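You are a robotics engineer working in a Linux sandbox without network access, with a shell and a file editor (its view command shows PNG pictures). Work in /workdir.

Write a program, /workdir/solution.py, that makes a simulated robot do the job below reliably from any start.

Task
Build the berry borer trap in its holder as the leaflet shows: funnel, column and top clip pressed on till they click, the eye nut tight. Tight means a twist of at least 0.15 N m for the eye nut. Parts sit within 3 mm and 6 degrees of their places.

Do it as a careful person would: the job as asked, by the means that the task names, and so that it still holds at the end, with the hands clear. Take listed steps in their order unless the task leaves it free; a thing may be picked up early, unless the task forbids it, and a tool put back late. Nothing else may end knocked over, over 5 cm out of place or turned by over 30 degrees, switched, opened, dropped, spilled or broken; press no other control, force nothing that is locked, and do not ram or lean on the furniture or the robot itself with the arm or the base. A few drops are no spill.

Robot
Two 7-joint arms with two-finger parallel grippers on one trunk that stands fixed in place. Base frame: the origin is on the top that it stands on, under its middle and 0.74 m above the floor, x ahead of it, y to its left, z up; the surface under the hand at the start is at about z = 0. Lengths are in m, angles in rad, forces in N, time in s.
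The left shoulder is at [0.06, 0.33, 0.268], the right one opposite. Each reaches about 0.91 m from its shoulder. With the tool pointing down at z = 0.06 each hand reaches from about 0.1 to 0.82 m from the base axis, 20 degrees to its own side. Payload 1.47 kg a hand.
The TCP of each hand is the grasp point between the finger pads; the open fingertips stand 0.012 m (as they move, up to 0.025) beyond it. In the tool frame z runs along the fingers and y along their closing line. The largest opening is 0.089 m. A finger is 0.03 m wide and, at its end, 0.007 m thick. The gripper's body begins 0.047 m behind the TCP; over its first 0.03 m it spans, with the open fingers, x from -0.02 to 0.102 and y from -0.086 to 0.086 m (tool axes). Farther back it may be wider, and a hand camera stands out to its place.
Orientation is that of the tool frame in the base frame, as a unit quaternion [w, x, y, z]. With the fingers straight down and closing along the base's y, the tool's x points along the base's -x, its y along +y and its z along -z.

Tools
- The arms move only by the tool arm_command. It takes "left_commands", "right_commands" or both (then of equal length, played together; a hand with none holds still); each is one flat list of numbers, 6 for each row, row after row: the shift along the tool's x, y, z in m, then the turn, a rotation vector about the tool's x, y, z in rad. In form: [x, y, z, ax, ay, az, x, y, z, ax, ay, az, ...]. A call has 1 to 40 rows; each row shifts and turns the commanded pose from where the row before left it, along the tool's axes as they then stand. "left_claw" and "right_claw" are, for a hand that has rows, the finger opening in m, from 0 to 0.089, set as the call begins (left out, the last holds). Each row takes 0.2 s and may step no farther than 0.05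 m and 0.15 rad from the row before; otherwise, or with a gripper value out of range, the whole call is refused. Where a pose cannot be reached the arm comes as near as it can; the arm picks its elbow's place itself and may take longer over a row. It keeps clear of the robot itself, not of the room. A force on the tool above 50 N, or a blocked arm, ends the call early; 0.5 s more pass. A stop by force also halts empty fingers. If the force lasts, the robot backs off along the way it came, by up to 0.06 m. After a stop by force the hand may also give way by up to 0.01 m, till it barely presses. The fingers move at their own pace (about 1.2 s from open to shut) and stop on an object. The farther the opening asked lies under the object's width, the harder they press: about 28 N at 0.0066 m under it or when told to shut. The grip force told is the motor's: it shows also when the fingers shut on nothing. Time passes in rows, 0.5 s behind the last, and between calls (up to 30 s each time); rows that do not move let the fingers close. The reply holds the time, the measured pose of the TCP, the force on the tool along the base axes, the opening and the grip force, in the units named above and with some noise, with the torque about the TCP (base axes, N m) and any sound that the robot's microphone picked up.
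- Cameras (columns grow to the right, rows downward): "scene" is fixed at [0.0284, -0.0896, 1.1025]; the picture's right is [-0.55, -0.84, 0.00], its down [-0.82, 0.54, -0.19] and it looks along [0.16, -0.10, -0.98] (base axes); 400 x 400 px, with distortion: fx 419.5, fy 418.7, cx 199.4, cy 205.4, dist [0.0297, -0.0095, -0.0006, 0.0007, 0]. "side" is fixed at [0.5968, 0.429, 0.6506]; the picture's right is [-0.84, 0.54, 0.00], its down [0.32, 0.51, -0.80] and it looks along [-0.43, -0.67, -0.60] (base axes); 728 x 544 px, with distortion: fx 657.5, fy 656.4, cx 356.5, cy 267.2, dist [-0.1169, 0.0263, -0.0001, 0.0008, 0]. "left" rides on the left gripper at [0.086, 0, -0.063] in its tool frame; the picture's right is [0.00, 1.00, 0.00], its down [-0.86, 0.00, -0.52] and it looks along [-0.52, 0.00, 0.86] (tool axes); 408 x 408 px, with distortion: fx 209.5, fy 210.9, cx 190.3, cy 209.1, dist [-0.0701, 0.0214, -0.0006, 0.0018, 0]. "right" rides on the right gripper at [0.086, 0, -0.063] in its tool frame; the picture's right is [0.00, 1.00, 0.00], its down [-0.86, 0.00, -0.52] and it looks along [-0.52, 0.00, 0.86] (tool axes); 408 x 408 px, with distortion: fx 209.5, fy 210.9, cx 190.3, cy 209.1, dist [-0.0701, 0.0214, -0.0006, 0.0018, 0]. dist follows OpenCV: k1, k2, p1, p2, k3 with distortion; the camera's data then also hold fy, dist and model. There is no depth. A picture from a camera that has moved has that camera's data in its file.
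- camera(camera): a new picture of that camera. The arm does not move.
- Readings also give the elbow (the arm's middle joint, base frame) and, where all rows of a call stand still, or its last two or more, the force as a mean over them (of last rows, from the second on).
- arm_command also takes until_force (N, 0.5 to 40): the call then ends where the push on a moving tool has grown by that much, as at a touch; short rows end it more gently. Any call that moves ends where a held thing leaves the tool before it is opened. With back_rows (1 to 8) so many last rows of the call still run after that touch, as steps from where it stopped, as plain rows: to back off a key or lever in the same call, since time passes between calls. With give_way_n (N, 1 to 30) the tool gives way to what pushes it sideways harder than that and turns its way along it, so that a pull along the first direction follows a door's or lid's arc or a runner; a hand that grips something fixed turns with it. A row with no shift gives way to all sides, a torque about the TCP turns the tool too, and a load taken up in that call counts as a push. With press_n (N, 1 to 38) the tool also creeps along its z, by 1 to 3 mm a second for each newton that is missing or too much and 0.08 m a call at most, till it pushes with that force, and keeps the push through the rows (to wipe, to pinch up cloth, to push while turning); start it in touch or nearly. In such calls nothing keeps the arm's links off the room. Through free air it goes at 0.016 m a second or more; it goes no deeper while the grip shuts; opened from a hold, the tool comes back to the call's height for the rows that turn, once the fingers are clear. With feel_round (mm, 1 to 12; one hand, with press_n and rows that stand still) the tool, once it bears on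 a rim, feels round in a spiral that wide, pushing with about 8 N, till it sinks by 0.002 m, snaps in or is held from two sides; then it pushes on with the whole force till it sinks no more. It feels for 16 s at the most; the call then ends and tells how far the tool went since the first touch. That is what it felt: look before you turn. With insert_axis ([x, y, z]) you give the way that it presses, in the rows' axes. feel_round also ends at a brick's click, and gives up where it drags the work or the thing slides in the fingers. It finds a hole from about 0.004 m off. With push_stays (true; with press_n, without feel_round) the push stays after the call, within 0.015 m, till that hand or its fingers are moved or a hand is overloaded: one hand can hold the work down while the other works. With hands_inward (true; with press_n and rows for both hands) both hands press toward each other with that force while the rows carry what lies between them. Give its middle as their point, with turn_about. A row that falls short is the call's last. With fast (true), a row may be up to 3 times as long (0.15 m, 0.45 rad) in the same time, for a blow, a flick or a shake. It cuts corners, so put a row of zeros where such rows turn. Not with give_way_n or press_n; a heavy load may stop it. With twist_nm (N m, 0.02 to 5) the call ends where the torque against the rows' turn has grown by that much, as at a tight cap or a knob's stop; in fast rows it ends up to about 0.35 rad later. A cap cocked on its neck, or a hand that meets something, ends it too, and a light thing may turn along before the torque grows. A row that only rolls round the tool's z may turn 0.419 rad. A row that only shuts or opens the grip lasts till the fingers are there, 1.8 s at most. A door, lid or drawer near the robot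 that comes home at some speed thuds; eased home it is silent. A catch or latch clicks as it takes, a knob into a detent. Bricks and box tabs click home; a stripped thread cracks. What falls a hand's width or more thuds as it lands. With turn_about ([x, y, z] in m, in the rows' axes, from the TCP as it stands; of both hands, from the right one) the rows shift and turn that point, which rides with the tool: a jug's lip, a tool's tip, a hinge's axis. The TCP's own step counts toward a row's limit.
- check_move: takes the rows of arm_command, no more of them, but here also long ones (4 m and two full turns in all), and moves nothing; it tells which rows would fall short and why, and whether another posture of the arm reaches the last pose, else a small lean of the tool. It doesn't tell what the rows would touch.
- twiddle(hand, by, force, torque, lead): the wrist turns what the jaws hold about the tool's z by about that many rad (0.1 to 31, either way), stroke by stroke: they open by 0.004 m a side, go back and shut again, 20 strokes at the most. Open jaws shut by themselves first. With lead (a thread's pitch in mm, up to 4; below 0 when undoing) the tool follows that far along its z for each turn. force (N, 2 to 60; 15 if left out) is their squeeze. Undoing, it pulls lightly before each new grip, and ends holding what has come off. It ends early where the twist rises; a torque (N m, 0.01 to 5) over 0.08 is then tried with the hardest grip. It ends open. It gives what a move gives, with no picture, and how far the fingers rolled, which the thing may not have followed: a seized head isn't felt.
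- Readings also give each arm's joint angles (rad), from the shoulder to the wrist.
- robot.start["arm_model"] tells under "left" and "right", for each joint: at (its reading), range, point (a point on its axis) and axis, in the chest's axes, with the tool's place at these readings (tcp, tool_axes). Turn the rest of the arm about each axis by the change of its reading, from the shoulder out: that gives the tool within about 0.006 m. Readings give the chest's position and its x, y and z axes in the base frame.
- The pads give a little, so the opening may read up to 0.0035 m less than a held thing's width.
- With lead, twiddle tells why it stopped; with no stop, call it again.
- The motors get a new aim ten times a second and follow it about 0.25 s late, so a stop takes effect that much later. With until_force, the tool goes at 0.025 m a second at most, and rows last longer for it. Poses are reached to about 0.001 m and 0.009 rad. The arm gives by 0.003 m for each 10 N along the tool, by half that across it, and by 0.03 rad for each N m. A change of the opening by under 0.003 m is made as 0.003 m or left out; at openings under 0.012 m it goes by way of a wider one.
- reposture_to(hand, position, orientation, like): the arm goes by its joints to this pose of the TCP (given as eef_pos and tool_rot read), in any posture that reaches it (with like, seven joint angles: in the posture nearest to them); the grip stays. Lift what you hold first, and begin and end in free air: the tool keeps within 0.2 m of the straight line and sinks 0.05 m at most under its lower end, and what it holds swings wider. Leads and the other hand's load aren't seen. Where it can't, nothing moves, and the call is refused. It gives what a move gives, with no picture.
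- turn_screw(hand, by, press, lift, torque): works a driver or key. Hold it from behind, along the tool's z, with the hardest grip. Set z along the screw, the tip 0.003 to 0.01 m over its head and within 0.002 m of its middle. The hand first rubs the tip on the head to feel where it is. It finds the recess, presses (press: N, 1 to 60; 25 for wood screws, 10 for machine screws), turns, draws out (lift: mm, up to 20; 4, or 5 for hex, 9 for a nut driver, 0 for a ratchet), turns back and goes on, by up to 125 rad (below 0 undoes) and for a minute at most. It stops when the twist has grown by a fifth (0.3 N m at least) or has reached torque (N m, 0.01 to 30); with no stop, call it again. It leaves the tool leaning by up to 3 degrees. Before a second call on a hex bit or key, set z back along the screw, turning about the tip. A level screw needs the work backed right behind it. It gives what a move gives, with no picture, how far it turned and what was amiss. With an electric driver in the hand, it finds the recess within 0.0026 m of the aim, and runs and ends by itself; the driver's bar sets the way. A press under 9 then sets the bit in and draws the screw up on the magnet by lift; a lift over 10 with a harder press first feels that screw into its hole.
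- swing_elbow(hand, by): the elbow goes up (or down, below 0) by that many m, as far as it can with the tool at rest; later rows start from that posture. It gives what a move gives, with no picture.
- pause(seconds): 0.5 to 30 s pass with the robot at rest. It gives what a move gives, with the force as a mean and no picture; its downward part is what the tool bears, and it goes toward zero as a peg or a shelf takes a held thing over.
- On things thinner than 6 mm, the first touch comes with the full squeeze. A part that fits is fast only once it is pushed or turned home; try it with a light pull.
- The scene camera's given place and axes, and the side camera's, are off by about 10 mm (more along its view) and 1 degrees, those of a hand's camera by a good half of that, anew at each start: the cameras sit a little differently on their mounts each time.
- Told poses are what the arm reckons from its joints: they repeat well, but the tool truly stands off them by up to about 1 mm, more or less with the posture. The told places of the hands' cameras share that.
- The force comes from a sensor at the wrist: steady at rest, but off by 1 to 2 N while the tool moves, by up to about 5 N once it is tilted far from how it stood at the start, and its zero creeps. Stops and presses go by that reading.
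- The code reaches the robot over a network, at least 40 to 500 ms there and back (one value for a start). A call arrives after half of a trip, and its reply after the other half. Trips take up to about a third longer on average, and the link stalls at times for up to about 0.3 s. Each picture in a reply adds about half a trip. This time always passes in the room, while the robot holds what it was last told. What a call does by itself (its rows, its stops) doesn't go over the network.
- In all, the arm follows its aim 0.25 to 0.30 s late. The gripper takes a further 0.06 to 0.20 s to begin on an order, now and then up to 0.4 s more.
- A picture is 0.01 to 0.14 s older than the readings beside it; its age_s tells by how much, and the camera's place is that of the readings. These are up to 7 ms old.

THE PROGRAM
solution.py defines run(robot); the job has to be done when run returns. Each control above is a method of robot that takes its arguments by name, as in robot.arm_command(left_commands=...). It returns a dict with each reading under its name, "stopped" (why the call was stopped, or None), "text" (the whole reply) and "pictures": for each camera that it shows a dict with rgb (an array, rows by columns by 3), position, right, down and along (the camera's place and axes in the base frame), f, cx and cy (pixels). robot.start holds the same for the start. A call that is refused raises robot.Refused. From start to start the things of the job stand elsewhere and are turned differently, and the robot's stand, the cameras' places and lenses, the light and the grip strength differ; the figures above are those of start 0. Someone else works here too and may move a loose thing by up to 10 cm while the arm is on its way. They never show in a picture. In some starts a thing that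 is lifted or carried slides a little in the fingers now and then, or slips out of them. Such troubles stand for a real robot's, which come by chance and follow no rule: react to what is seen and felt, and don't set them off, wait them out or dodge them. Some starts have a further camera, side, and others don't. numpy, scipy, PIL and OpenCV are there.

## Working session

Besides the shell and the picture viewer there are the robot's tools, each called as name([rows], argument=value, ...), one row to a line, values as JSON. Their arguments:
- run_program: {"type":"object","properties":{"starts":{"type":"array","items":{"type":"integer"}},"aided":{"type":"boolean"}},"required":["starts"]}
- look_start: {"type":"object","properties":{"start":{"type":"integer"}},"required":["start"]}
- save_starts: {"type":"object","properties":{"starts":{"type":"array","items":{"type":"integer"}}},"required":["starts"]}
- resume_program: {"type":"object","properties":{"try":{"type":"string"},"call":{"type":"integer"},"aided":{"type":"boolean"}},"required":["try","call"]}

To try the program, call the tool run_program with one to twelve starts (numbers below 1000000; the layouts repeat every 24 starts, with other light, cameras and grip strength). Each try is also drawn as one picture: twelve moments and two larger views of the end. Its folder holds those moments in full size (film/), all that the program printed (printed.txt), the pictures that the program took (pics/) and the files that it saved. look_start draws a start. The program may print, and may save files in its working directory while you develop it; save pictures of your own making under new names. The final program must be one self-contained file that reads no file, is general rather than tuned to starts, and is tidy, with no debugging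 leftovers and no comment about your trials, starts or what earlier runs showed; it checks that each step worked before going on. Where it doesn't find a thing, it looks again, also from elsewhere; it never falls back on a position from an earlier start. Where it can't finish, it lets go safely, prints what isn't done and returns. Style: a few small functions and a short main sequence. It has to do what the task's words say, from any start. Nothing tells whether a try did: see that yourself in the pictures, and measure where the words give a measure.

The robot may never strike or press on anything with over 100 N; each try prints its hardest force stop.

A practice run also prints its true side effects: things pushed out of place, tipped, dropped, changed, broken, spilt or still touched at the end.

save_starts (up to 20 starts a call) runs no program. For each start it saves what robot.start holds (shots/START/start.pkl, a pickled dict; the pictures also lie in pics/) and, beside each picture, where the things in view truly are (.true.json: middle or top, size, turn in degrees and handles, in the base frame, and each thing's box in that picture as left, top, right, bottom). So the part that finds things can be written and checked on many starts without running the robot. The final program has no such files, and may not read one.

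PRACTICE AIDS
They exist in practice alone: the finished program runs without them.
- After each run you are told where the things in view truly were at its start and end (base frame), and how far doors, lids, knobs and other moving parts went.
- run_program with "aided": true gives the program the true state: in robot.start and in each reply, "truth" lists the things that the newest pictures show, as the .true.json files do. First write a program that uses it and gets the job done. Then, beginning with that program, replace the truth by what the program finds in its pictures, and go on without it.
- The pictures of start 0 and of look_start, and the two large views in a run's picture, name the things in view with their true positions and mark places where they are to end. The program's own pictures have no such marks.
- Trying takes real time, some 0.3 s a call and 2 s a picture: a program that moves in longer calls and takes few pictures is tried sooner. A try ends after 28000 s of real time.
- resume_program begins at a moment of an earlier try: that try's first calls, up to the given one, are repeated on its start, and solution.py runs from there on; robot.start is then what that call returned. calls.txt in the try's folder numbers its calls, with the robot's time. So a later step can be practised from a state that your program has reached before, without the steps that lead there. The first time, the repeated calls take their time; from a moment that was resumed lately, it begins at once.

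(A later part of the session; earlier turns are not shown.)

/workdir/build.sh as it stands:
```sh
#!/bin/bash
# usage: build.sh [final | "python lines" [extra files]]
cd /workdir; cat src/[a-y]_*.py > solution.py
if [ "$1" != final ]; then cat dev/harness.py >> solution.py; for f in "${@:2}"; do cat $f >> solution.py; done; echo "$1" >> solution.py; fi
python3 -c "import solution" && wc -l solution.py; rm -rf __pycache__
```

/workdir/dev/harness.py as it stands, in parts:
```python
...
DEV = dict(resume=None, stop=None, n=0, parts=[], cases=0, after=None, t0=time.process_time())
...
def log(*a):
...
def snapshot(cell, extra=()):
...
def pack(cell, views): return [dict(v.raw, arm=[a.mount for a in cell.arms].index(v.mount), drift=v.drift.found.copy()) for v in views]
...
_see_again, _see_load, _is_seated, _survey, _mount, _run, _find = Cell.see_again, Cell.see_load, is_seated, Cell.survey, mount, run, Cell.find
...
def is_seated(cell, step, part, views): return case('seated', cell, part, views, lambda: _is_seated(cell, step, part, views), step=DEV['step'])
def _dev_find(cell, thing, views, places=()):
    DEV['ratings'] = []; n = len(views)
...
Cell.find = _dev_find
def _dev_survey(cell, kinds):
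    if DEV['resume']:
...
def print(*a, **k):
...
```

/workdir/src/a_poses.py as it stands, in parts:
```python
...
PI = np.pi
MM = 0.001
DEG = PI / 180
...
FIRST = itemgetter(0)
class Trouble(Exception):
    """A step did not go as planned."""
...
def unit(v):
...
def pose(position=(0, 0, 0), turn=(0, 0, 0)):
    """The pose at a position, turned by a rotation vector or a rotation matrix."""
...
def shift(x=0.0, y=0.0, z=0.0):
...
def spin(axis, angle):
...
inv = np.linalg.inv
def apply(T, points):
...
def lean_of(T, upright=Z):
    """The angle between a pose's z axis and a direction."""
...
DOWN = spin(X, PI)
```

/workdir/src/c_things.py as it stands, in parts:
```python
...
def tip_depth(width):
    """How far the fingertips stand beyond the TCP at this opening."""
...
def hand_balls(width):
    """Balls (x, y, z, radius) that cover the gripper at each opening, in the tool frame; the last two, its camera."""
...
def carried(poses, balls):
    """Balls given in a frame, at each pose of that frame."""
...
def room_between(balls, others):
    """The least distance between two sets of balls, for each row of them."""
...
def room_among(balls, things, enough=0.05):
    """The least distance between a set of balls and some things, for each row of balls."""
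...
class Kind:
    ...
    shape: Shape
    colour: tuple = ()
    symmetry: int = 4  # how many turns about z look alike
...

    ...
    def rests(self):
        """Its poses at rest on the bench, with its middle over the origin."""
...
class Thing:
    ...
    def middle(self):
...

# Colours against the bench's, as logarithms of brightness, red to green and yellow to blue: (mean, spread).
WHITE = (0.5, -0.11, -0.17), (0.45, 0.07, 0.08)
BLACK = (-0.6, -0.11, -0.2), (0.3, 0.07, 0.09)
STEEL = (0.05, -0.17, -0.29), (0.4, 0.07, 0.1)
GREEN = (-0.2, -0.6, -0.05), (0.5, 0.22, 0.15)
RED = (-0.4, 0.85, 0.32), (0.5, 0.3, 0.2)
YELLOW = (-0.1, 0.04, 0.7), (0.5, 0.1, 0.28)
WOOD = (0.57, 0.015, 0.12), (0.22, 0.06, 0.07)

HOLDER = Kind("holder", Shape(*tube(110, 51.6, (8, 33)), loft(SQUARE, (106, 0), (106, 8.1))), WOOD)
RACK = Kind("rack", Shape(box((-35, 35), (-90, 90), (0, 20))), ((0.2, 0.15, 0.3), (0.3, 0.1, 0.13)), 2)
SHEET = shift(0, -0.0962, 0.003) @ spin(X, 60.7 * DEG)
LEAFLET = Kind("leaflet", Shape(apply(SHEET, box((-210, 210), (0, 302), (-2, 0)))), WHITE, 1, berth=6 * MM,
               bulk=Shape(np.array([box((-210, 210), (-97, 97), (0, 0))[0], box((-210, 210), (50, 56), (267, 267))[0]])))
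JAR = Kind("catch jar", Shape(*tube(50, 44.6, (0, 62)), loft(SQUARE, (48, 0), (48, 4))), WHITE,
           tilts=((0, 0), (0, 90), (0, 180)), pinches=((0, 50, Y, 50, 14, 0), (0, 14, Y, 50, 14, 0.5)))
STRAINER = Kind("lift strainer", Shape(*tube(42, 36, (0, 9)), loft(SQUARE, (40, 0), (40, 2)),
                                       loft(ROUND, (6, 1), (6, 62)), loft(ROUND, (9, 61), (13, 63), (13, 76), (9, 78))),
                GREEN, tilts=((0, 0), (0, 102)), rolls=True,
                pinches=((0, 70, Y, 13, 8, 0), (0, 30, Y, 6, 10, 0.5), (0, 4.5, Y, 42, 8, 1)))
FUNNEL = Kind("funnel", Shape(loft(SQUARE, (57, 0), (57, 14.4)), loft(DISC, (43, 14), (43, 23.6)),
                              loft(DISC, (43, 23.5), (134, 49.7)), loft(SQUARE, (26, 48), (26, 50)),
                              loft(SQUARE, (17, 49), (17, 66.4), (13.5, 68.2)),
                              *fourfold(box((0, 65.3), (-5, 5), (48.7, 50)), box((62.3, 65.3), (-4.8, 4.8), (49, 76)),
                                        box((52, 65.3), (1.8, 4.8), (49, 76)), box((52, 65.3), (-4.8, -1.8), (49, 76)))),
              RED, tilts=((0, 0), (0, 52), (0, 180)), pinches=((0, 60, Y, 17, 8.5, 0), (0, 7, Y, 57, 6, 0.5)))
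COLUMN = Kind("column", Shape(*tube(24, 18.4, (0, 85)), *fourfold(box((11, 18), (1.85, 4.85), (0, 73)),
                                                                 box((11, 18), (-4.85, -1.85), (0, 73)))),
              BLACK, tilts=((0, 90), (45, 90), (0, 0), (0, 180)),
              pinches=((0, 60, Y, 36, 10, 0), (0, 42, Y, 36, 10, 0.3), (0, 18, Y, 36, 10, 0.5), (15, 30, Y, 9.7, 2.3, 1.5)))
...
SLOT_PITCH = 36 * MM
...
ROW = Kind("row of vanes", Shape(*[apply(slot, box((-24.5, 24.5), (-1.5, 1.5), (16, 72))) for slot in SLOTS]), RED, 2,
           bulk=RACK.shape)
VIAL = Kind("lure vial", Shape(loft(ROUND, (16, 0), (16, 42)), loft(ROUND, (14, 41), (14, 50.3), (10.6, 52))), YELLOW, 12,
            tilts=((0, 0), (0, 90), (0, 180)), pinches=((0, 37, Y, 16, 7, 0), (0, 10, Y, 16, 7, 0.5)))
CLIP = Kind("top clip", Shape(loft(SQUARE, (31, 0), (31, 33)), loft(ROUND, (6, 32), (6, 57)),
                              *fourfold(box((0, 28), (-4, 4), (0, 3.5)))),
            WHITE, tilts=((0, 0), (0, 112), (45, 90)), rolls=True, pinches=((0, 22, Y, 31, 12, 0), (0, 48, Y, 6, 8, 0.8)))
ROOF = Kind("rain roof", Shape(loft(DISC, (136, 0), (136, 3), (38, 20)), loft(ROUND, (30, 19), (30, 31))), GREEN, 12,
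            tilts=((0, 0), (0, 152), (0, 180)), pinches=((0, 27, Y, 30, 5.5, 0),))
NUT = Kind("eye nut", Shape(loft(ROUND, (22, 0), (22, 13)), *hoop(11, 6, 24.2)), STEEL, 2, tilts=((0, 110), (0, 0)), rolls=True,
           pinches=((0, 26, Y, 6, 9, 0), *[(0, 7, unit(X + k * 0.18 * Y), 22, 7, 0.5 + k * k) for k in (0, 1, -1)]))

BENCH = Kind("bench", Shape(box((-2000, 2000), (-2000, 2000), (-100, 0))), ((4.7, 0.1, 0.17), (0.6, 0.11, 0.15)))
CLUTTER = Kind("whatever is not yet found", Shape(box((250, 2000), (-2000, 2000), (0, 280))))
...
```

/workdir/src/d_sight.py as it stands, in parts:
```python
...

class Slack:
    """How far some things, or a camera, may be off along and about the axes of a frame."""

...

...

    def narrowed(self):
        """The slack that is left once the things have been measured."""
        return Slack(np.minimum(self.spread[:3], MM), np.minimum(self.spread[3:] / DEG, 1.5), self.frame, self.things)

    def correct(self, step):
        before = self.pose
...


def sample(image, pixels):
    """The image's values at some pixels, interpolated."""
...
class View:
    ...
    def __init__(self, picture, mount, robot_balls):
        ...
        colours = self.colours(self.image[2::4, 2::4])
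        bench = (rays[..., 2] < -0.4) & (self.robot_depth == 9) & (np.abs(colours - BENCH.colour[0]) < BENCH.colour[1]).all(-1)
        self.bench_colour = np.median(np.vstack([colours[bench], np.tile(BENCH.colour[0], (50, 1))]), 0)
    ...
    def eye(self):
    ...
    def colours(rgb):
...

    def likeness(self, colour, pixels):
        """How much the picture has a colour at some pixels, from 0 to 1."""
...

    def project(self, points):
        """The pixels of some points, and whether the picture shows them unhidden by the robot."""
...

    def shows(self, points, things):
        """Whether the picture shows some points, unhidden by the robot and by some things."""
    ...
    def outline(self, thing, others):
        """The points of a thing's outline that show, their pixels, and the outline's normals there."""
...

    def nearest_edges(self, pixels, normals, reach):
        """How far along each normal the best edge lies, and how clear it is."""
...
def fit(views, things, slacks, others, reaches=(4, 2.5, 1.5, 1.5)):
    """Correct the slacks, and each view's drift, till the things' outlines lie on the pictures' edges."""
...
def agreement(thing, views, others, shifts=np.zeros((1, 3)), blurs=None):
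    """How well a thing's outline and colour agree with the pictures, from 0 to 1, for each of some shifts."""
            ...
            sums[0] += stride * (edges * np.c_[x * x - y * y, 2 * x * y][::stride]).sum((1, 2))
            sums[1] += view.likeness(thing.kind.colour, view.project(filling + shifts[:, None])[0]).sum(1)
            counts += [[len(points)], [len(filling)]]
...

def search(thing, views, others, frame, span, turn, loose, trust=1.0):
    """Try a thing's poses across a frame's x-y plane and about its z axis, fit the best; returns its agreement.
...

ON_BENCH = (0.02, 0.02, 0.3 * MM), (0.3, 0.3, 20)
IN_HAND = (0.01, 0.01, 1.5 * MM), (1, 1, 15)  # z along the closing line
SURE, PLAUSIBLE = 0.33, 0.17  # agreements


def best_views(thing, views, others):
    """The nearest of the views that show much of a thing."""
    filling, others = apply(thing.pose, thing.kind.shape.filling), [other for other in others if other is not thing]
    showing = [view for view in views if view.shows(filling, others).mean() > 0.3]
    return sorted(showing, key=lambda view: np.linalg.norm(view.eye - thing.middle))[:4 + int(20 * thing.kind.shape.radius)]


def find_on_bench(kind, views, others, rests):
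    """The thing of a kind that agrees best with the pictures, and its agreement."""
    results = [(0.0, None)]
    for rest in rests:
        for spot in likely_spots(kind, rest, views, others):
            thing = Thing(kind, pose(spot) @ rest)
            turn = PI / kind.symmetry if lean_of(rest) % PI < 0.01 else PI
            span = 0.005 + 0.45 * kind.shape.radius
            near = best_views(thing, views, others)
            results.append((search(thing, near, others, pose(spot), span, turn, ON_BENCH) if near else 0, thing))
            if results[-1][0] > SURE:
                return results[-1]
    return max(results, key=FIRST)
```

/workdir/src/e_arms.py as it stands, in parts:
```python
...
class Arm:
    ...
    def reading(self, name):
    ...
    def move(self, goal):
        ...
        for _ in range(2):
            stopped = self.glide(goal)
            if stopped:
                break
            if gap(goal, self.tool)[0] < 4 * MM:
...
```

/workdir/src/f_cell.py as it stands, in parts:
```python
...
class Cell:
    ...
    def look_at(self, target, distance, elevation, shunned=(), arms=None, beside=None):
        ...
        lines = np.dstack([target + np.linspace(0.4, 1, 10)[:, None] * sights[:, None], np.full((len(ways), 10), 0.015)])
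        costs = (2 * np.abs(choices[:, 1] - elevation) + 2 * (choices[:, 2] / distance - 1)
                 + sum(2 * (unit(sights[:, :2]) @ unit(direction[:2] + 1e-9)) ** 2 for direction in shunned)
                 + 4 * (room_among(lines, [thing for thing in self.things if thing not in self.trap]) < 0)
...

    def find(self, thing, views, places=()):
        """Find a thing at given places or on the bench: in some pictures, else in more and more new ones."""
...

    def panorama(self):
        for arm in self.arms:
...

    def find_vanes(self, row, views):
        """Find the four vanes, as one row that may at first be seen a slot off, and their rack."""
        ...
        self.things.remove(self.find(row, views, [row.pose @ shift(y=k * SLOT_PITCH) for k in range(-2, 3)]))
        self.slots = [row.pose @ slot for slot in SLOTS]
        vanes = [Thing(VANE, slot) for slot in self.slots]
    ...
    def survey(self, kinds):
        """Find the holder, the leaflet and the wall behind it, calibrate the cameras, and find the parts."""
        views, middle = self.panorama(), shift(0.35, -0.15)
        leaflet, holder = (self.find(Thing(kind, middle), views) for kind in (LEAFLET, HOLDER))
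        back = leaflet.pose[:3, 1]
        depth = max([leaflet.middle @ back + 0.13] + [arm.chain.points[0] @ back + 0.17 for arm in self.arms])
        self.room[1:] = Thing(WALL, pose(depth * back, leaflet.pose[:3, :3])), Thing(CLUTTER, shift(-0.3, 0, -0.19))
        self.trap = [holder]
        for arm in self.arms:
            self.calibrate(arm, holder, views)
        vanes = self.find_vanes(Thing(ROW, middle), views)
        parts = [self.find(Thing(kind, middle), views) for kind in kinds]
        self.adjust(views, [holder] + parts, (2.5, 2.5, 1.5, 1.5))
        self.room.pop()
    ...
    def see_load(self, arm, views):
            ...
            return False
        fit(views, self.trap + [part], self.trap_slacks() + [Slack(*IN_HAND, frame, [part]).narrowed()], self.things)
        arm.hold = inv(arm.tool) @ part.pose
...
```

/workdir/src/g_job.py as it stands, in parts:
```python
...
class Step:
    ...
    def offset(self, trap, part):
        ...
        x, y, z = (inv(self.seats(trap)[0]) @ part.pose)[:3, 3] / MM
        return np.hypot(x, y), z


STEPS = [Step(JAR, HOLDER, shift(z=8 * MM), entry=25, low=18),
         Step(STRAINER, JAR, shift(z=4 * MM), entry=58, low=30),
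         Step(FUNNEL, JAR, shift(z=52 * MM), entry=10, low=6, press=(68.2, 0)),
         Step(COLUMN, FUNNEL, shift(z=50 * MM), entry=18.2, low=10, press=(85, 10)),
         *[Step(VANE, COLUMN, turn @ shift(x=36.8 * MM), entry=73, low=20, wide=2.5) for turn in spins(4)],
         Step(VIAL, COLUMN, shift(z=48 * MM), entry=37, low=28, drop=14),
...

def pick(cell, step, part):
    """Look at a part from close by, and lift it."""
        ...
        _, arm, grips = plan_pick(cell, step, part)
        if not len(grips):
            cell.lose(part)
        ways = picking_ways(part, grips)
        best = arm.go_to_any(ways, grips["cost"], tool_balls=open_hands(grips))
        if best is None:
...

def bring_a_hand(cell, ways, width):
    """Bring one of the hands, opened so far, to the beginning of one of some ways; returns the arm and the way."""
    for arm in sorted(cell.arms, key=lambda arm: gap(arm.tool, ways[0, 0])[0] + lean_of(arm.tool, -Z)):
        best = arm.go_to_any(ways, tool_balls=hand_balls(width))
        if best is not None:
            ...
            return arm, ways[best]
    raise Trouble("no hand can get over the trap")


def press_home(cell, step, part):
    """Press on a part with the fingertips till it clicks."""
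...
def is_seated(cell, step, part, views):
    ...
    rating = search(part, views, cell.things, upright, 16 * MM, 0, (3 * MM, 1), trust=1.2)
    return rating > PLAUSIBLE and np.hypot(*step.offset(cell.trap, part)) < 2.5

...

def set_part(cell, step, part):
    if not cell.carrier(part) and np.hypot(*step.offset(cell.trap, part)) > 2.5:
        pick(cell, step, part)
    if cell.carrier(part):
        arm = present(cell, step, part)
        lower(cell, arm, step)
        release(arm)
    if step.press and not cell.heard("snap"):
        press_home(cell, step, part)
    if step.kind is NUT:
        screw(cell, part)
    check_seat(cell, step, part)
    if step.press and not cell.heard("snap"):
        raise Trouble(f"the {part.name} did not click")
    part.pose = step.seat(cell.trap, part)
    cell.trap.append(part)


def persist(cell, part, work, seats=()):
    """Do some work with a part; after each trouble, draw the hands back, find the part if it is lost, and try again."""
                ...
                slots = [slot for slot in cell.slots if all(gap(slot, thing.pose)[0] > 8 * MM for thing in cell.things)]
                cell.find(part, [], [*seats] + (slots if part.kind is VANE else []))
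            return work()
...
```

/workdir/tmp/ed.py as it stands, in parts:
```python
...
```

View /tmp/a.png

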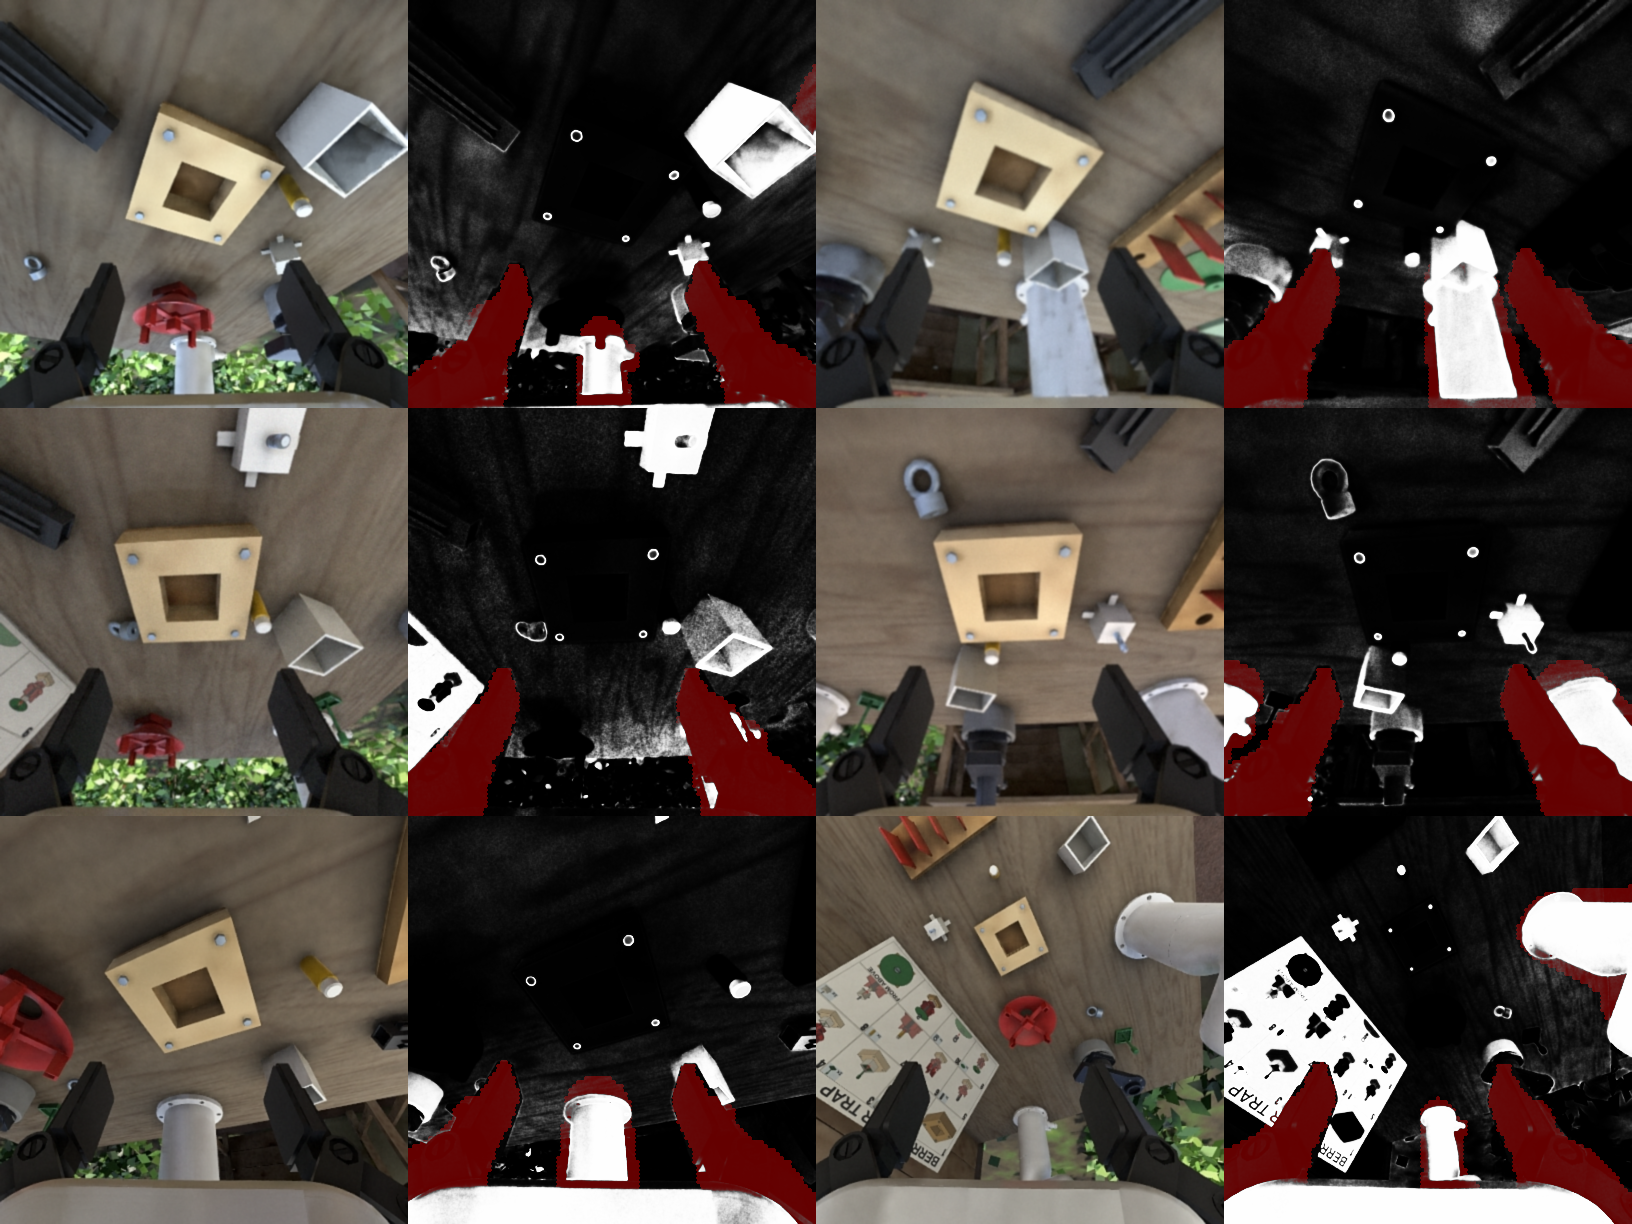

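```bash
cd /workdir && export OMP_NUM_THREADS=1 OPENBLAS_NUM_THREADS=1 && cat > tmp/e.py <<'E'
exec(open('/workdir/tmp/ed.py').read())
between_(C,'# Colours against the bench','HOLDER = Kind','''# Colours against the bench's, as logarithms of brightness, red to green and yellow to blue:
# the mean and the spread of each shade, the most telling shade first.
WHITE = [((0.45, -0.1, -0.17), (0.45, 0.07, 0.08))]
BLACK = [((-0.6, -0.11, -0.2), (0.3, 0.07, 0.09)), ((-1.3, -0.06, -0.18), (0.35, 0.12, 0.11))]
STEEL = [((0.05, -0.18, -0.3), (0.45, 0.07, 0.1))]
GREEN = [((-0.3, -0.6, -0.05), (0.55, 0.22, 0.15))]
RED = [((-0.4, 0.85, 0.32), (0.5, 0.3, 0.2))]
YELLOW = [((-0.15, 0.07, 0.85), (0.5, 0.1, 0.3))]
WOOD = [((0.57, 0.015, 0.12), (0.22, 0.06, 0.07))]
DARK_WOOD = [((0.2, 0.15, 0.3), (0.3, 0.1, 0.13))]
BENCH_COLOUR = (4.7, 0.1, 0.17), (0.6, 0.11, 0.15)

''')
sub(C,'((0.2, 0.15, 0.3), (0.3, 0.1, 0.13)), 2)','DARK_WOOD, 2)')
sub(C,', ((4.7, 0.1, 0.17), (0.6, 0.11, 0.15)))',')')
sub(C,'YELLOW, 12','YELLOW + WHITE, 12')
sub(C,'    colour: tuple = ()','    colour: list = None')
s=open(D).read().replace('BENCH.colour','BENCH_COLOUR'); open(D,'w').write(s)
between_(D,'    def likeness(','    def project','''    def likeness(self, shades, rgb):
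        """How much some of the picture's values are like one of some shades, from 0 to 1."""
        seen = self.colours(rgb) - self.bench_colour
        return 1 / (1 + np.min([(((seen - mean) / spread) ** 2).mean(-1) for mean, spread in shades], 0) ** 3)

''')
sub(D,'view.likeness(thing.kind.colour, view.project(filling + shifts[:, None])[0]).sum(1)','view.likeness(thing.kind.colour, sample(view.image, view.project(filling + shifts[:, None])[0])).sum(1)')
sub(D,'''    def nearest_edges(''','''    def without(self, things):
        """This view, less the edges that some things account for."""
        view, marks = copy.copy(self), np.ones(self.image.shape[:2], np.uint8)
        for thing in things:
            columns, rows = self.outline(thing, things)[1].round().astype(int).T
            marks[rows, columns] = 0
        view.edges = self.edges * cv2.erode(marks, None)[..., None]
        return view

    def uncovered(self, things):
        """For each pixel, whether neither the robot nor one of some things is there."""
        covered = cv2.resize((self.robot_depth < 9).astype(np.uint8), self.image.shape[1::-1])
        for thing in things:
            for solid in (thing.kind.bulk if thing.kind.berth else thing.kind.shape).solids:
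                corners = apply(thing.pose, solid.reshape(-1, 3))
                corners = np.vstack([corners, (corners + np.roll(corners, 1, 0)) / 2, (corners + corners[::-1]) / 2])
                corners = corners[apply(inv(self.pose), corners)[:, 2] > 0.02]
                if len(corners):
                    cv2.fillConvexPoly(covered, cv2.convexHull(self.project(corners)[0].round().astype(np.int32)), 1)
        return 1 - cv2.dilate(covered, None, iterations=2)

    def nearest_edges(''')
between_(D,'def search(','ON_BENCH = ','''def best_fit(thing, guesses, views, others, axes, loose, reach):
    """Fit a thing from each of some poses, loose along and about some axes; returns the best agreement and its pose."""
    results, drifts = [(0.0, thing.pose)], [view.drift.found for view in views]
    for thing.pose in guesses:
        fit(views, [thing], [Slack(*loose, pose(thing.middle, axes), [thing])], others, (reach, reach, 2.5, 1.5))
        results.append((agreement(thing, views, others)[0], thing.pose))
        for view, drift in zip(views, drifts):
            view.drift.found = drift
    return max(results, key=FIRST)


def search(thing, views, others, frame, span, turn, loose, trust=1.0):
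    """Try a thing's poses across a frame's x-y plane and about its z axis, fit the best; returns its agreement.

    A pose close to its present one is preferred by the factor trust.
    """
    start, step, axes = thing.pose, max(span / 5, 2 * MM), frame[:3, :3]
    offsets = np.arange(-round(span / step), round(span / step) + 1) * step
    shifts = np.array(list(itertools.product(offsets, offsets))) @ axes[:, :2].T
    angles = np.linspace(-turn, turn, 2 * int(np.ceil(turn / max(2 * step / thing.kind.shape.radius, 0.07))) + 1)
    turned = [frame @ spin(Z, angle) @ inv(frame) @ start for angle in angles]
    widths = [step * view.scale(thing.middle) for view in views]
    blurs = [cv2.GaussianBlur(view.edges, (0, 0), 0.6 * width) for view, width in zip(views, widths)]
    scores = np.array([agreement(Thing(thing.kind, T), views, [o for o in others if o is not thing], shifts, blurs)
                       for T in turned]).reshape(len(angles), len(offsets), len(offsets))
    scores[scores < ndimage.maximum_filter(scores, 3)] = 0
    peaks = [pose(shifts[best % len(shifts)]) @ turned[best // len(shifts)]
             for best in np.argsort(-scores, axis=None)[:4] if scores.flat[best] > 0.6 * scores.max() > 0]
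    close = best_fit(thing, [start], views, others, axes, narrowed(loose), 3)
    anywhere = best_fit(thing, [start] + peaks, views, others, axes, loose, round(1.5 + np.median(widths)))
    rating, thing.pose = close if trust * close[0] > anywhere[0] else anywhere
    return rating


def search_anyhow(kind, spot, views, others):
    """The thing of a kind that agrees best with the pictures, near a spot and turned any way, and its agreement."""
    step = 1.5 * MM + kind.shape.radius / 14
    places = spot + step * np.mgrid[-8:9, -8:9, -8:9].reshape(3, -1).T
    lattice = np.mgrid[-11:12, -11:12].reshape(2, -1).T[:, None]
    turns = [pose(turn=turn) @ pose(-kind.shape.middle) for turn in Rotation.random(2400 // kind.symmetry, 0).as_matrix()]
    scores = np.zeros((len(turns), len(places)), np.float32)
    for view in views:
        width, centre = step * view.scale(spot), view.project(spot)[0]
        coloured = cv2.dilate(view.likeness(kind.colour, view.image), None, iterations=2).astype(np.float32)
        blur = cv2.GaussianBlur(view.edges * coloured[..., None], (0, 0), 0.6 * width)
        nearest = cdist((view.project(places)[0] - centre) / width, lattice[:, 0]).argmin(1)
        for turn, score in zip(turns, scores):
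            _, pixels, normals = view.outline(Thing(kind, pose(spot) @ turn), [])
            stride = len(pixels) // 80 + 1
            x, y = normals[::stride].T
            if len(x):
                edges = sample(blur, pixels[::stride] + width * lattice).reshape(len(lattice), -1)
                score += (edges @ np.c_[x * x - y * y, 2 * x * y].ravel())[nearest] / (len(x) + 10)
    guesses = [pose(places[scores[i].argmax()]) @ turns[i] for i in np.argsort(-scores.max(1))[:24]]
    thing, reach = Thing(kind, guesses[0]), round(2 + 1.3 * step * views[0].scale(spot))
    rating, thing.pose = best_fit(thing, guesses, views, others, np.eye(3), ANYHOW, reach)
    return rating, thing


def likely_spots(kind, heights, views, others):
    """The places at some heights where the pictures best show a patch of a kind's colour and size, beside other things."""
    step = max(4 * MM, kind.shape.radius / 10)
    points = np.stack(np.meshgrid(np.arange(-0.17, 1.05, step), np.arange(-0.9, 0.6, step), heights), -1).swapaxes(1, 2)
    votes, counts = np.zeros((2, *points.shape[:-1]))
    for view in views:
        pixels, shown = view.project(points)
        weight = shown * sample(view.uncovered(others), pixels) / ((points - view.eye) ** 2).sum(-1)
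        votes += weight * sample(view.likeness(kind.colour[:1], view.image), pixels)
        counts += weight
    votes /= counts + 2
    size = kind.shape.radius / step * np.array([1, 0, 1])
    patches = ndimage.gaussian_filter(votes, 0.3 * size) - ndimage.gaussian_filter(votes, size)
    patches[patches < ndimage.maximum_filter(patches, int(size[0]) + 2)] = 0
    best = np.argsort(-patches, axis=None)[:6]
    return points.reshape(-1, 3)[best[patches.flat[best] > 0.02]]


''')
sub(D,'''    def narrowed(self):
        """The slack that is left once the things have been measured."""
        return Slack(np.minimum(self.spread[:3], MM), np.minimum(self.spread[3:] / DEG, 1.5), self.frame, self.things)

''','')
between_(D,'ON_BENCH = ','def best_views','')
sub(D,'''class Slack:''','''SURE, PLAUSIBLE = 0.33, 0.17  # agreements

# How loose a thing's pose is: in metres along three axes, and in degrees about them.
ON_BENCH = (0.02, 0.02, 0.3 * MM), (0.3, 0.3, 20)
IN_HAND = (0.01, 0.01, 1.5 * MM), (1, 1, 15)  # z along the closing line
ANYHOW = 0.01, 15


def narrowed(loose):
    """How loose a pose still is once it has been measured."""
    return np.minimum(loose[0], MM), np.minimum(loose[1], 1.5)


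class Slack:''')
sub(F,'Slack(*IN_HAND, frame, [part]).narrowed()','Slack(*narrowed(IN_HAND), frame, [part])')
sub(D,'''    def shows(self''','''    def scale(self, point):
        """How many pixels a metre takes up at a point."""
        return self.lens[0, 0] / np.linalg.norm(point - self.eye)

    def shows(self''')
sub(D,'for spot in likely_spots(kind, rest, views, others):','for spot in likely_spots(kind, [apply(rest, kind.shape.filling)[:, 2].mean()], views, others) * [1, 1, 0]:')
E
python3 tmp/e.py; cat > tmp/t.py <<'E'
exec(open('/workdir/tmp/sn.py').read())
order=[FUNNEL, ROOF, JAR, COLUMN, CLIP, STRAINER, VIAL, NUT]
err={k:[] for k in order}
for f in sorted(glob.glob('runs/02[69]*/case000.pkl')):
    d,cell,holder,views=load_case(f.split('/')[1],0,'after')
    L=next(t for t in cell.things if t.kind is LEAFLET); m=L.middle; r=search(L,best_views(L,views,cell.things),cell.things,pose(L.middle),0.02,0,ON_BENCH); print(round(r,2),((L.middle-m)*1e3).round()[:2],end=' ')
    for i,k in enumerate(order):
        t=next(t for t in cell.things if t.kind is k); others=[o for o in cell.things if o.kind not in order[i:]]
        s=likely_spots(k,[apply(k.rests[0], k.shape.filling)[:, 2].mean()],views[:12],others); e=np.linalg.norm((s-t.middle)[:,:2],axis=1)
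        err[k].append(f"{e.argmin()}:{e.min()*1e3:.0f}")
print()
for k in order: print(k.name,f"span {5+450*k.shape.radius:.0f}",*err[k])
E
python3 tmp/t.py & cat > tmp/t8.py <<'E'
exec(open('/workdir/tmp/sn.py').read())
ims=[]
for r,i in [('029_start107',26),('029_start111',12),('029_start106',49),('029_start111',8)]:
    d,cell,part,views=load_case(r,i,'after'); others=[t for t in cell.things if t is not part]; k=part.kind
    views=[v.without(others) for v in views[:2]+views[3:4]]; t=time.time()
    spots=likely_spots(k,np.arange(0.01,0.2,0.02),views,[o for o in others if o.kind.berth or o.kind.colour is k.colour]); print((spots*1e3).round().tolist(),time.time()-t); t=time.time()
    rating,th=search_anyhow(k,spots[0],views,others); print(r,rating,th.middle,lean_of(th.pose)/DEG,time.time()-t)
    cell.things=others+[th]; cell.trap=[]; ims+=tiles(cell,th,views[-2:],size=300)
montage(ims,4)
E
python3 tmp/t8.py; wait
```

```text
[[418.0, -373.0, 30.0], [383.0, -451.0, 170.0], [418.0, -273.0, 150.0], [475.0, -403.0, 150.0], [514.0, -804.0, 130.0], [527.0, -887.0, 110.0]] 0.5536477565765381
029_start107 0.3831124147667064 [ 0.4138 -0.3804  0.039 ] 67.52140867706015 3.3415937423706055
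[[391.0, -134.0, 10.0], [351.0, -390.0, 30.0], [514.0, 111.0, 190.0]] 0.06389117240905762
029_start111 0.3551489554745719 [ 0.3774 -0.1395  0.0449] 49.61311691120955 3.5262131690979004
[[418.0, -56.0, 10.0], [422.0, -12.0, 70.0], [326.0, 380.0, 30.0], [342.0, 344.0, 70.0], [350.0, 324.0, 90.0], [358.0, 308.0, 110.0]] 0.49334096908569336
029_start106 0.41685942189226355 [ 0.4175 -0.0461  0.0088] 104.53170892219714 3.5141735076904297
[[266.0, -189.0, 70.0], [134.0, -209.0, 170.0], [95.0, -189.0, 150.0], [-23.0, -116.0, 70.0], [-52.0, -96.0, 50.0], [173.0, -621.0, 90.0]] 0.4040358066558838
029_start111 0.06434663219019174 [ 0.2459 -0.2076  0.0521] 82.05028682192923 3.182375192642212
0.71 [-0.  6.] 0.73 [0. 0.] 0.71 [-4.  4.] 0.68 [-1. -1.] 0.68 [-2.  0.] 0.69 [-4.  4.] 0.73 [-3.  7.] 0.7 [ 1. -0.] 0.69 [1. 3.] 0.71 [ 3. -7.] 0.72 [0. 1.] 0.71 [-2.  1.] 0.73 [-3.  4.] 0.71 [-2.  1.] 0.73 [-3.  1.] 0.7 [1. 3.] 0.69 [-1. -1.] 0.72 [-1. -1.] 
funnel span 51 0:4 0:8 0:9 0:6 0:6 0:11 0:15 0:11 0:1 0:8 0:5 0:14 0:15 0:13 0:5 0:12 0:3 0:6
rain roof span 49 0:20 0:9 0:16 0:12 0:11 0:12 0:6 0:17 0:13 0:10 0:13 0:16 0:4 0:9 0:17 0:19 0:17 0:15
catch jar span 26 1:17 1:21 1:12 0:7 1:18 1:12 1:14 1:12 1:21 1:12 1:15 1:12 1:7 1:18 1:11 1:20 1:8 1:19
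column span 27 0:6 0:11 0:5 0:6 0:6 0:6 0:7 0:12 0:5 0:6 0:13 0:5 0:3 0:5 0:4 0:1 0:1 0:9
top clip span 27 0:2 0:2 0:4 0:3 0:5 0:3 0:2 0:3 0:3 0:2 0:9 0:3 0:1 0:3 0:4 0:2 0:3 0:5
lift strainer span 27 0:3 0:13 0:6 0:12 0:3 0:12 0:3 0:8 0:8 0:5 0:6 0:13 0:7 0:4 0:5 0:1 0:17 0:3
lure vial span 18 0:7 0:4 0:4 0:6 0:4 0:8 0:5 0:4 0:11 0:9 0:3 0:4 0:5 0:6 0:5 0:1 0:8 0:3
eye nut span 17 0:8 0:6 0:7 0:1 0:10 0:7 0:5 0:4 0:4 0:7 0:7 0:8 0:6 0:6 0:9 0:7 0:6 0:10
```

View /tmp/a.png

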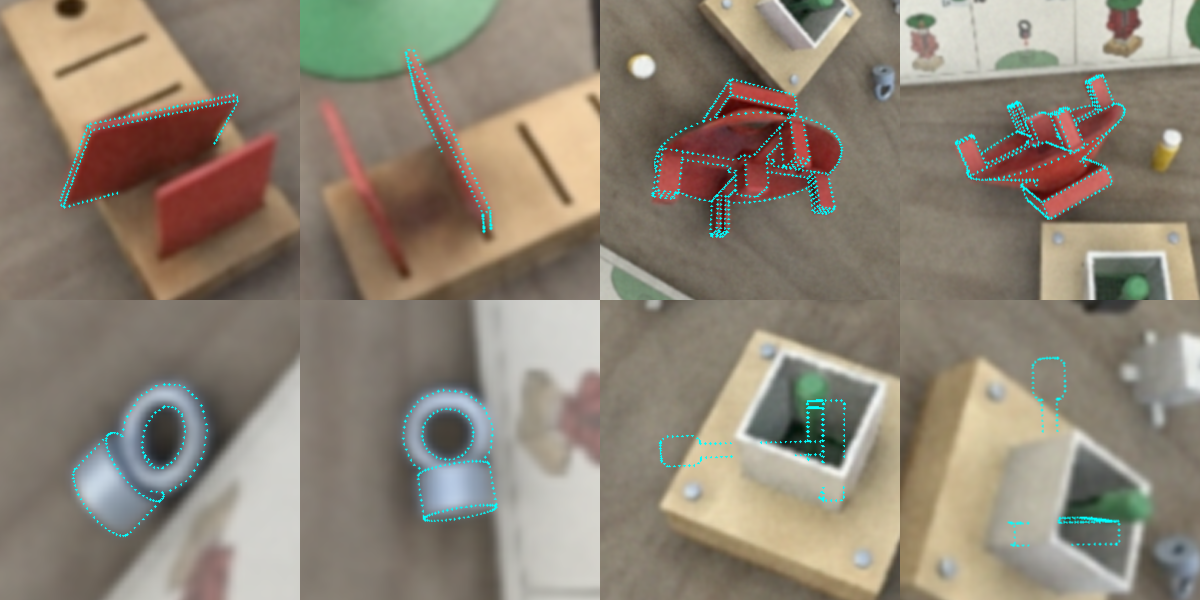

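```bash
cd /workdir && export OMP_NUM_THREADS=1 OPENBLAS_NUM_THREADS=1 && cat > tmp/e.py <<'E'
exec(open('/workdir/tmp/ed.py').read())
between_(D,'def best_views',None,'''def best_views(thing, views, others):
    """The nearest of the views that show much of a thing."""
    filling, others = apply(thing.pose, thing.kind.shape.filling), [other for other in others if other is not thing]
    shares = [view.shows(filling, others).mean() for view in views]
    showing = [view for view, share in zip(views, shares) if share > 0.35 * max(shares)]
    return sorted(showing, key=lambda view: -view.scale(thing.middle))[:4 + int(20 * thing.kind.shape.radius)]


def sighting(kind, place, views, others, span=4 * MM, turn=0.0):
    """The agreement of a thing of a kind that stands at about a place, and that thing."""
    thing = Thing(kind, place)
    views = best_views(thing, views, others)
    rating = search(thing, views, others, pose(thing.middle), span, turn, ON_BENCH) if views else 0.0
    return rating if len(views) > 1 else min(rating, PLAUSIBLE), thing


def sighting_at_rest(kind, rest, spot, views, others):
    turn = PI / kind.symmetry if lean_of(rest) % PI < 0.01 else PI
    return sighting(kind, pose(spot * [1, 1, 0]) @ rest, views, others, 5 * MM + 0.55 * kind.shape.radius, turn)


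def usual_sightings(kind, views, others):
    """Sightings of a thing that stands on the bench in its usual way."""
    for spot in likely_spots(kind, [apply(kind.rests[0], kind.shape.filling)[:, 2].mean()], views, others):
        yield sighting_at_rest(kind, kind.rests[0], spot, views, others)


def best_sighting(kind, places, spots, views, others):
    """The best sighting at some places, or near some spots: at rest on the bench or, if that agrees better, anyhow."""
    results = [(0.0, None)] + [sighting(kind, place, views, others) for place in places]
    for spot in spots:
        if spot[2] < kind.shape.radius + 0.04:
            results += [sighting_at_rest(kind, rest, spot, views, others) for rest in kind.rests]
        near = best_views(Thing(kind, pose(spot - kind.shape.middle)), views, others)
        if kind.pinches and len(near) > 1:
            rating, thing = search_anyhow(kind, spot, near, others)
            results.append((rating / 1.15, thing))
    return max(results, key=FIRST)
''')
between_(F,'    def find(self','    def panorama','''    def look_round(self, target, distance, elevation):
        """New pictures of a point from three sides, less what is known in them."""
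        views = []
        for _ in range(3):
            views += self.look_at(target, distance, elevation, [view.eye - target for view in views])
        return [view.without(self.things) for view in views]

    def seek(self, thing, places=()):
        """Look for a thing round where it was, then all over the bench; whatever may be it is looked at closely."""
        kind, last, views = thing.kind, thing.middle * [1, 1, 0], []
        stations = [np.array([x, y, 0]) for x in (0.15, 0.5) for y in (-0.55, -0.18, 0.2)]
        alike = [other for other in self.things if other.kind.berth or other.kind.colour is kind.colour]
        hiding = [apply(other.pose @ turn, np.array([25, 25, 55]) * MM)
                  for other in alike if other.kind is FUNNEL for turn in spins(4)]
        for rounds, station in enumerate([last] + sorted(stations, key=lambda station: np.linalg.norm(station - last))):
            views += self.look_round(station, 0.32, 1.1)
            spots = [*likely_spots(kind, np.arange(0.01, 0.24, 0.02), views, alike)[:2],
                     *likely_spots(kind, [0.01], views, self.things)[:2 + rounds]]
            for where in (spots[:1], spots[1:], hiding):
                rating, found = best_sighting(kind, places, where, views, self.things)
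                if rating > 0.1:
                    views += self.look_round(found.middle, 0.15 + kind.shape.radius, 0.9)
                    rating, found = best_sighting(kind, places, [found.middle], views, self.things)
                    if rating > max(0.26 - 0.02 * rounds, PLAUSIBLE):
                        thing.pose = found.pose
                        self.things.append(thing)
                        return thing
        raise Trouble(f"the {thing.name} is nowhere to be seen")

    def find(self, kind, views):
        """Find a thing that stands in its usual way in some pictures, else seek it."""
        best = 0.0, Thing(kind, shift(0.35, -0.15))
        for result in usual_sightings(kind, views, self.things):
            best = max(best, result, key=FIRST)
            if best[0] > SURE:
                self.things.append(best[1])
                return best[1]
        return self.seek(best[1], [best[1].pose])

''')
between_(F,'    def find_vanes','        self.slots = [row','''    def find_vanes(self, views):
        """Find the four vanes, as one row that may at first be seen a slot off, and their rack."""
        row = self.find(ROW, views)
        self.things.remove(row)
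        row = max([sighting(ROW, row.pose @ shift(y=k * SLOT_PITCH), views, self.things) for k in range(-2, 3)], key=FIRST)[1]
''')
between_(F,'        views, middle = self.panorama()','        back = leaflet','''        views = self.panorama()
        leaflet = self.find(LEAFLET, views)
''')
sub(F,'''        self.trap = [holder]
''','''        holder = self.find(HOLDER, views)
        self.trap = [holder]
''')
between_(F,'        vanes = self.find_vanes(','        self.adjust(views, [holder] + parts','''        search(leaflet, views, self.things, pose(leaflet.middle), 0.015, 0, ON_BENCH)
        vanes = self.find_vanes(views)
        parts = [self.find(kind, views) for kind in kinds]
''')
sub(D,'SURE, PLAUSIBLE = 0.33, 0.17','SURE, PLAUSIBLE = 0.29, 0.17')
sub(F,'''        costs = (2 * np.abs(choices[:, 1] - elevation) + 2 * (choices[:, 2] / distance - 1)
                 + sum(2 * (unit(sights[:, :2]) @ unit(direction[:2] + 1e-9)) ** 2 for direction in shunned)''','''        cosines = [unit(sights[:, :2]) @ unit(direction[:2] + 1e-9) for direction in shunned]
        costs = (2 * np.abs(choices[:, 1] - elevation) + 2 * (choices[:, 2] / distance - 1)
                 + sum(2 * cosine ** 2 + 2 * (cosine > 0.85) for cosine in cosines)''')
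# job
sub(G,'''        return np.hypot(x, y), z

''','''        return np.hypot(x, y), z

    def bears(self, trap, part, height=2.5):
        """Whether a part stands upright on its seat, or no higher than so far above it."""
        aside, above = self.offset(trap, part)
        return aside < 2.5 and -2.5 < above < height and lean_of(part.pose) < 6 * DEG

''')
sub(G,'''        if not len(grips):
            cell.lose(part)
        ways = picking''','''        if not len(grips):
            drag(cell, part)
            cell.lose(part)
        ways = picking''')
s=open(G).read(); i=s.index('def bring_a_hand'); j=s.index('def press_home'); bring=s[i:j]; s=s[:i]+s[j:]; open(G,'w').write(s)
sub(G,'def pick(cell',bring+'''def drag(cell, part):
    """Under the fingertips, draw a part that no hand can grip toward more room."""
    points = apply(part.pose, part.kind.shape.edges[0])
    top = pose(points[points[:, 2] > points[:, 2].max() - 3 * MM].mean(0))
    pulls = np.array([pose(0.05 * turn[:3, 0]) for turn in spins(12)])
    bases = np.vstack([arm.chain.base for arm in cell.arms])
    balls = carried(pulls @ part.pose, part.kind.shape.balls)
    room = np.minimum(room_among(balls, cell.obstacles(part)[1:], 0.1), room_between(balls, bases) - 0.08)
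    far = np.linalg.norm((pulls @ top)[:, :3, 3] - cell.trap[0].middle, axis=1)
    tools = np.array([top @ turn @ spin(axis, 0.5) @ DOWN @ shift(z=-tip_depth(0))
                      for turn in spins(8) for axis in (0 * X, X, -X, Y, -Y)])
    ways = np.array([[shift(z=HOVER) @ tool, shift(z=3 * MM) @ tool, shift(z=3 * MM) @ pull @ tool]
                     for pull in pulls for tool in tools])
    arm, way = bring_a_hand(cell, ways, 0, np.add.outer(5 * far - 40 * room, tilt_cost(tools)).ravel() + 4)
    if cell.see_again(part, [arm.look()]) and arm.touch(shift(z=-0.01) @ way[1], 2):
        arm.glide(way[2] @ inv(way[1]) @ arm.aim, 2 * MM, press_n=3, insert_axis=(-way[1, 2, :3]).tolist())
    arm.move(shift(z=HOVER) @ arm.aim)


def pick(cell''')
sub(G,'def bring_a_hand(cell, ways, width):','def bring_a_hand(cell, ways, width, costs=0.0):')
sub(G,'arm.go_to_any(ways, tool_balls=hand_balls(width))','arm.go_to_any(ways, costs, tool_balls=hand_balls(width))')
sub(G,'"no hand can get over the trap"','"no hand can get at the part"')
sub(G,'rating > PLAUSIBLE and np.hypot(*step.offset(cell.trap, part)) < 2.5','rating > PLAUSIBLE and step.bears(cell.trap, part)')
between_(G,'def set_part(','def persist','''def set_part(cell, step, part):
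    if not cell.carrier(part) and not step.bears(cell.trap, part, step.low if step.press or step.kind is NUT else 2.5):
        pick(cell, step, part)
    if cell.carrier(part):
        arm = present(cell, step, part)
        lower(cell, arm, step)
        release(arm)
    if step.press and not cell.heard("snap"):
        press_home(cell, step, part)
    if step.kind is NUT:
        screw(cell, part)
    check_seat(cell, step, part)
    if step.press and not cell.heard("snap"):
        raise Trouble(f"the {part.name} did not click")
    part.pose = step.seat(cell.trap, part)
    cell.trap.append(part)


''')
sub(G,'cell.find(part, [], [*seats]','cell.seek(part, [*seats]')
sub(E,'''            stopped = self.glide(goal)
            if stopped:
                break''','''            stopped = self.glide(goal)
            if stopped and "left the tool" not in stopped:  # which is also said of a thing that was only pressed on
                break''')
H='/workdir/dev/harness.py'
between_(H,'def _dev_find','def _dev_survey','''_seek, _best_sighting = Cell.seek, best_sighting
def _dev_find(cell, kind, views):
    DEV['ratings'] = []; DEV['views'] = views; DEV['cell'] = cell
    thing = _find(cell, kind, views)
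    log(f"   FOUND {thing.name} at {(thing.middle * 1000).round().tolist()} lean {lean_of(thing.pose) / DEG:.0f} best {max(DEV['ratings'], default=0):.2f} of {len(DEV['ratings'])}")
    return thing
Cell.find = _dev_find
def best_sighting(kind, places, spots, views, others):
    t, cell = time.process_time(), DEV['cell']
    rating, thing = _best_sighting(kind, places, spots, views, others)
    if thing:
        DEV['cases'] += 1; s = snapshot(cell, [thing]); views = views[:3] + views[3:][-9:]
        pickle.dump(dict(kind='find', before=s, after=s, views=pack(cell, views), drifts=[v.drift.found.copy() for v in views], places=places, spots=spots, result=None, ratings=[rating], who=''), open(f"case{DEV['cases']:03d}.pkl", 'wb'))
        log(f"   CASE {DEV['cases']} SIGHT {kind.name} {rating:.2f} at {(thing.middle * 1000).round().tolist()} lean {lean_of(thing.pose) / DEG:.0f} spots {len(spots)} cpu {time.process_time() - t:.0f}")
    return rating, thing
_steer, _grasp = Arm.steer, grasp
def grasp(arm, part, grip):
    _grasp(arm, part, grip)
    if DEV.get('drop') and id(part) not in DEV.setdefault('dropped', set()):
        DEV['dropped'].add(id(part)); rng = DEV.setdefault('rng', np.random.default_rng(int(1e6 * abs(part.middle[0])) + DEV.get('seed', 0)))
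        DEV['fuse'] = rng.choice([1, 1, 2, 2, 2, 3, 3, 4]) if rng.random() < DEV['drop'].get(part.name, DEV['drop'].get('*', 0)) else 0
def _dev_steer(arm, goal, control, **k):
    r = _steer(arm, goal, control, **k)
    if DEV.get('fuse') and arm.load and not arm.other.load:
        DEV['fuse'] -= 1
        if not DEV['fuse']:
            print(f"DROP {arm.load.name} from {(arm.load.middle * 1000).round().tolist()}")
            arm.open(arm.reading('width') + 0.012); arm.glide(arm.aim @ shift(z=-0.02)); arm.open(0)
    return r
Arm.steer = _dev_steer
''')
E
python3 tmp/e.py; ./build.sh "DEV['drop']={'*':0.5}"
```

```text
1803 solution.py
```

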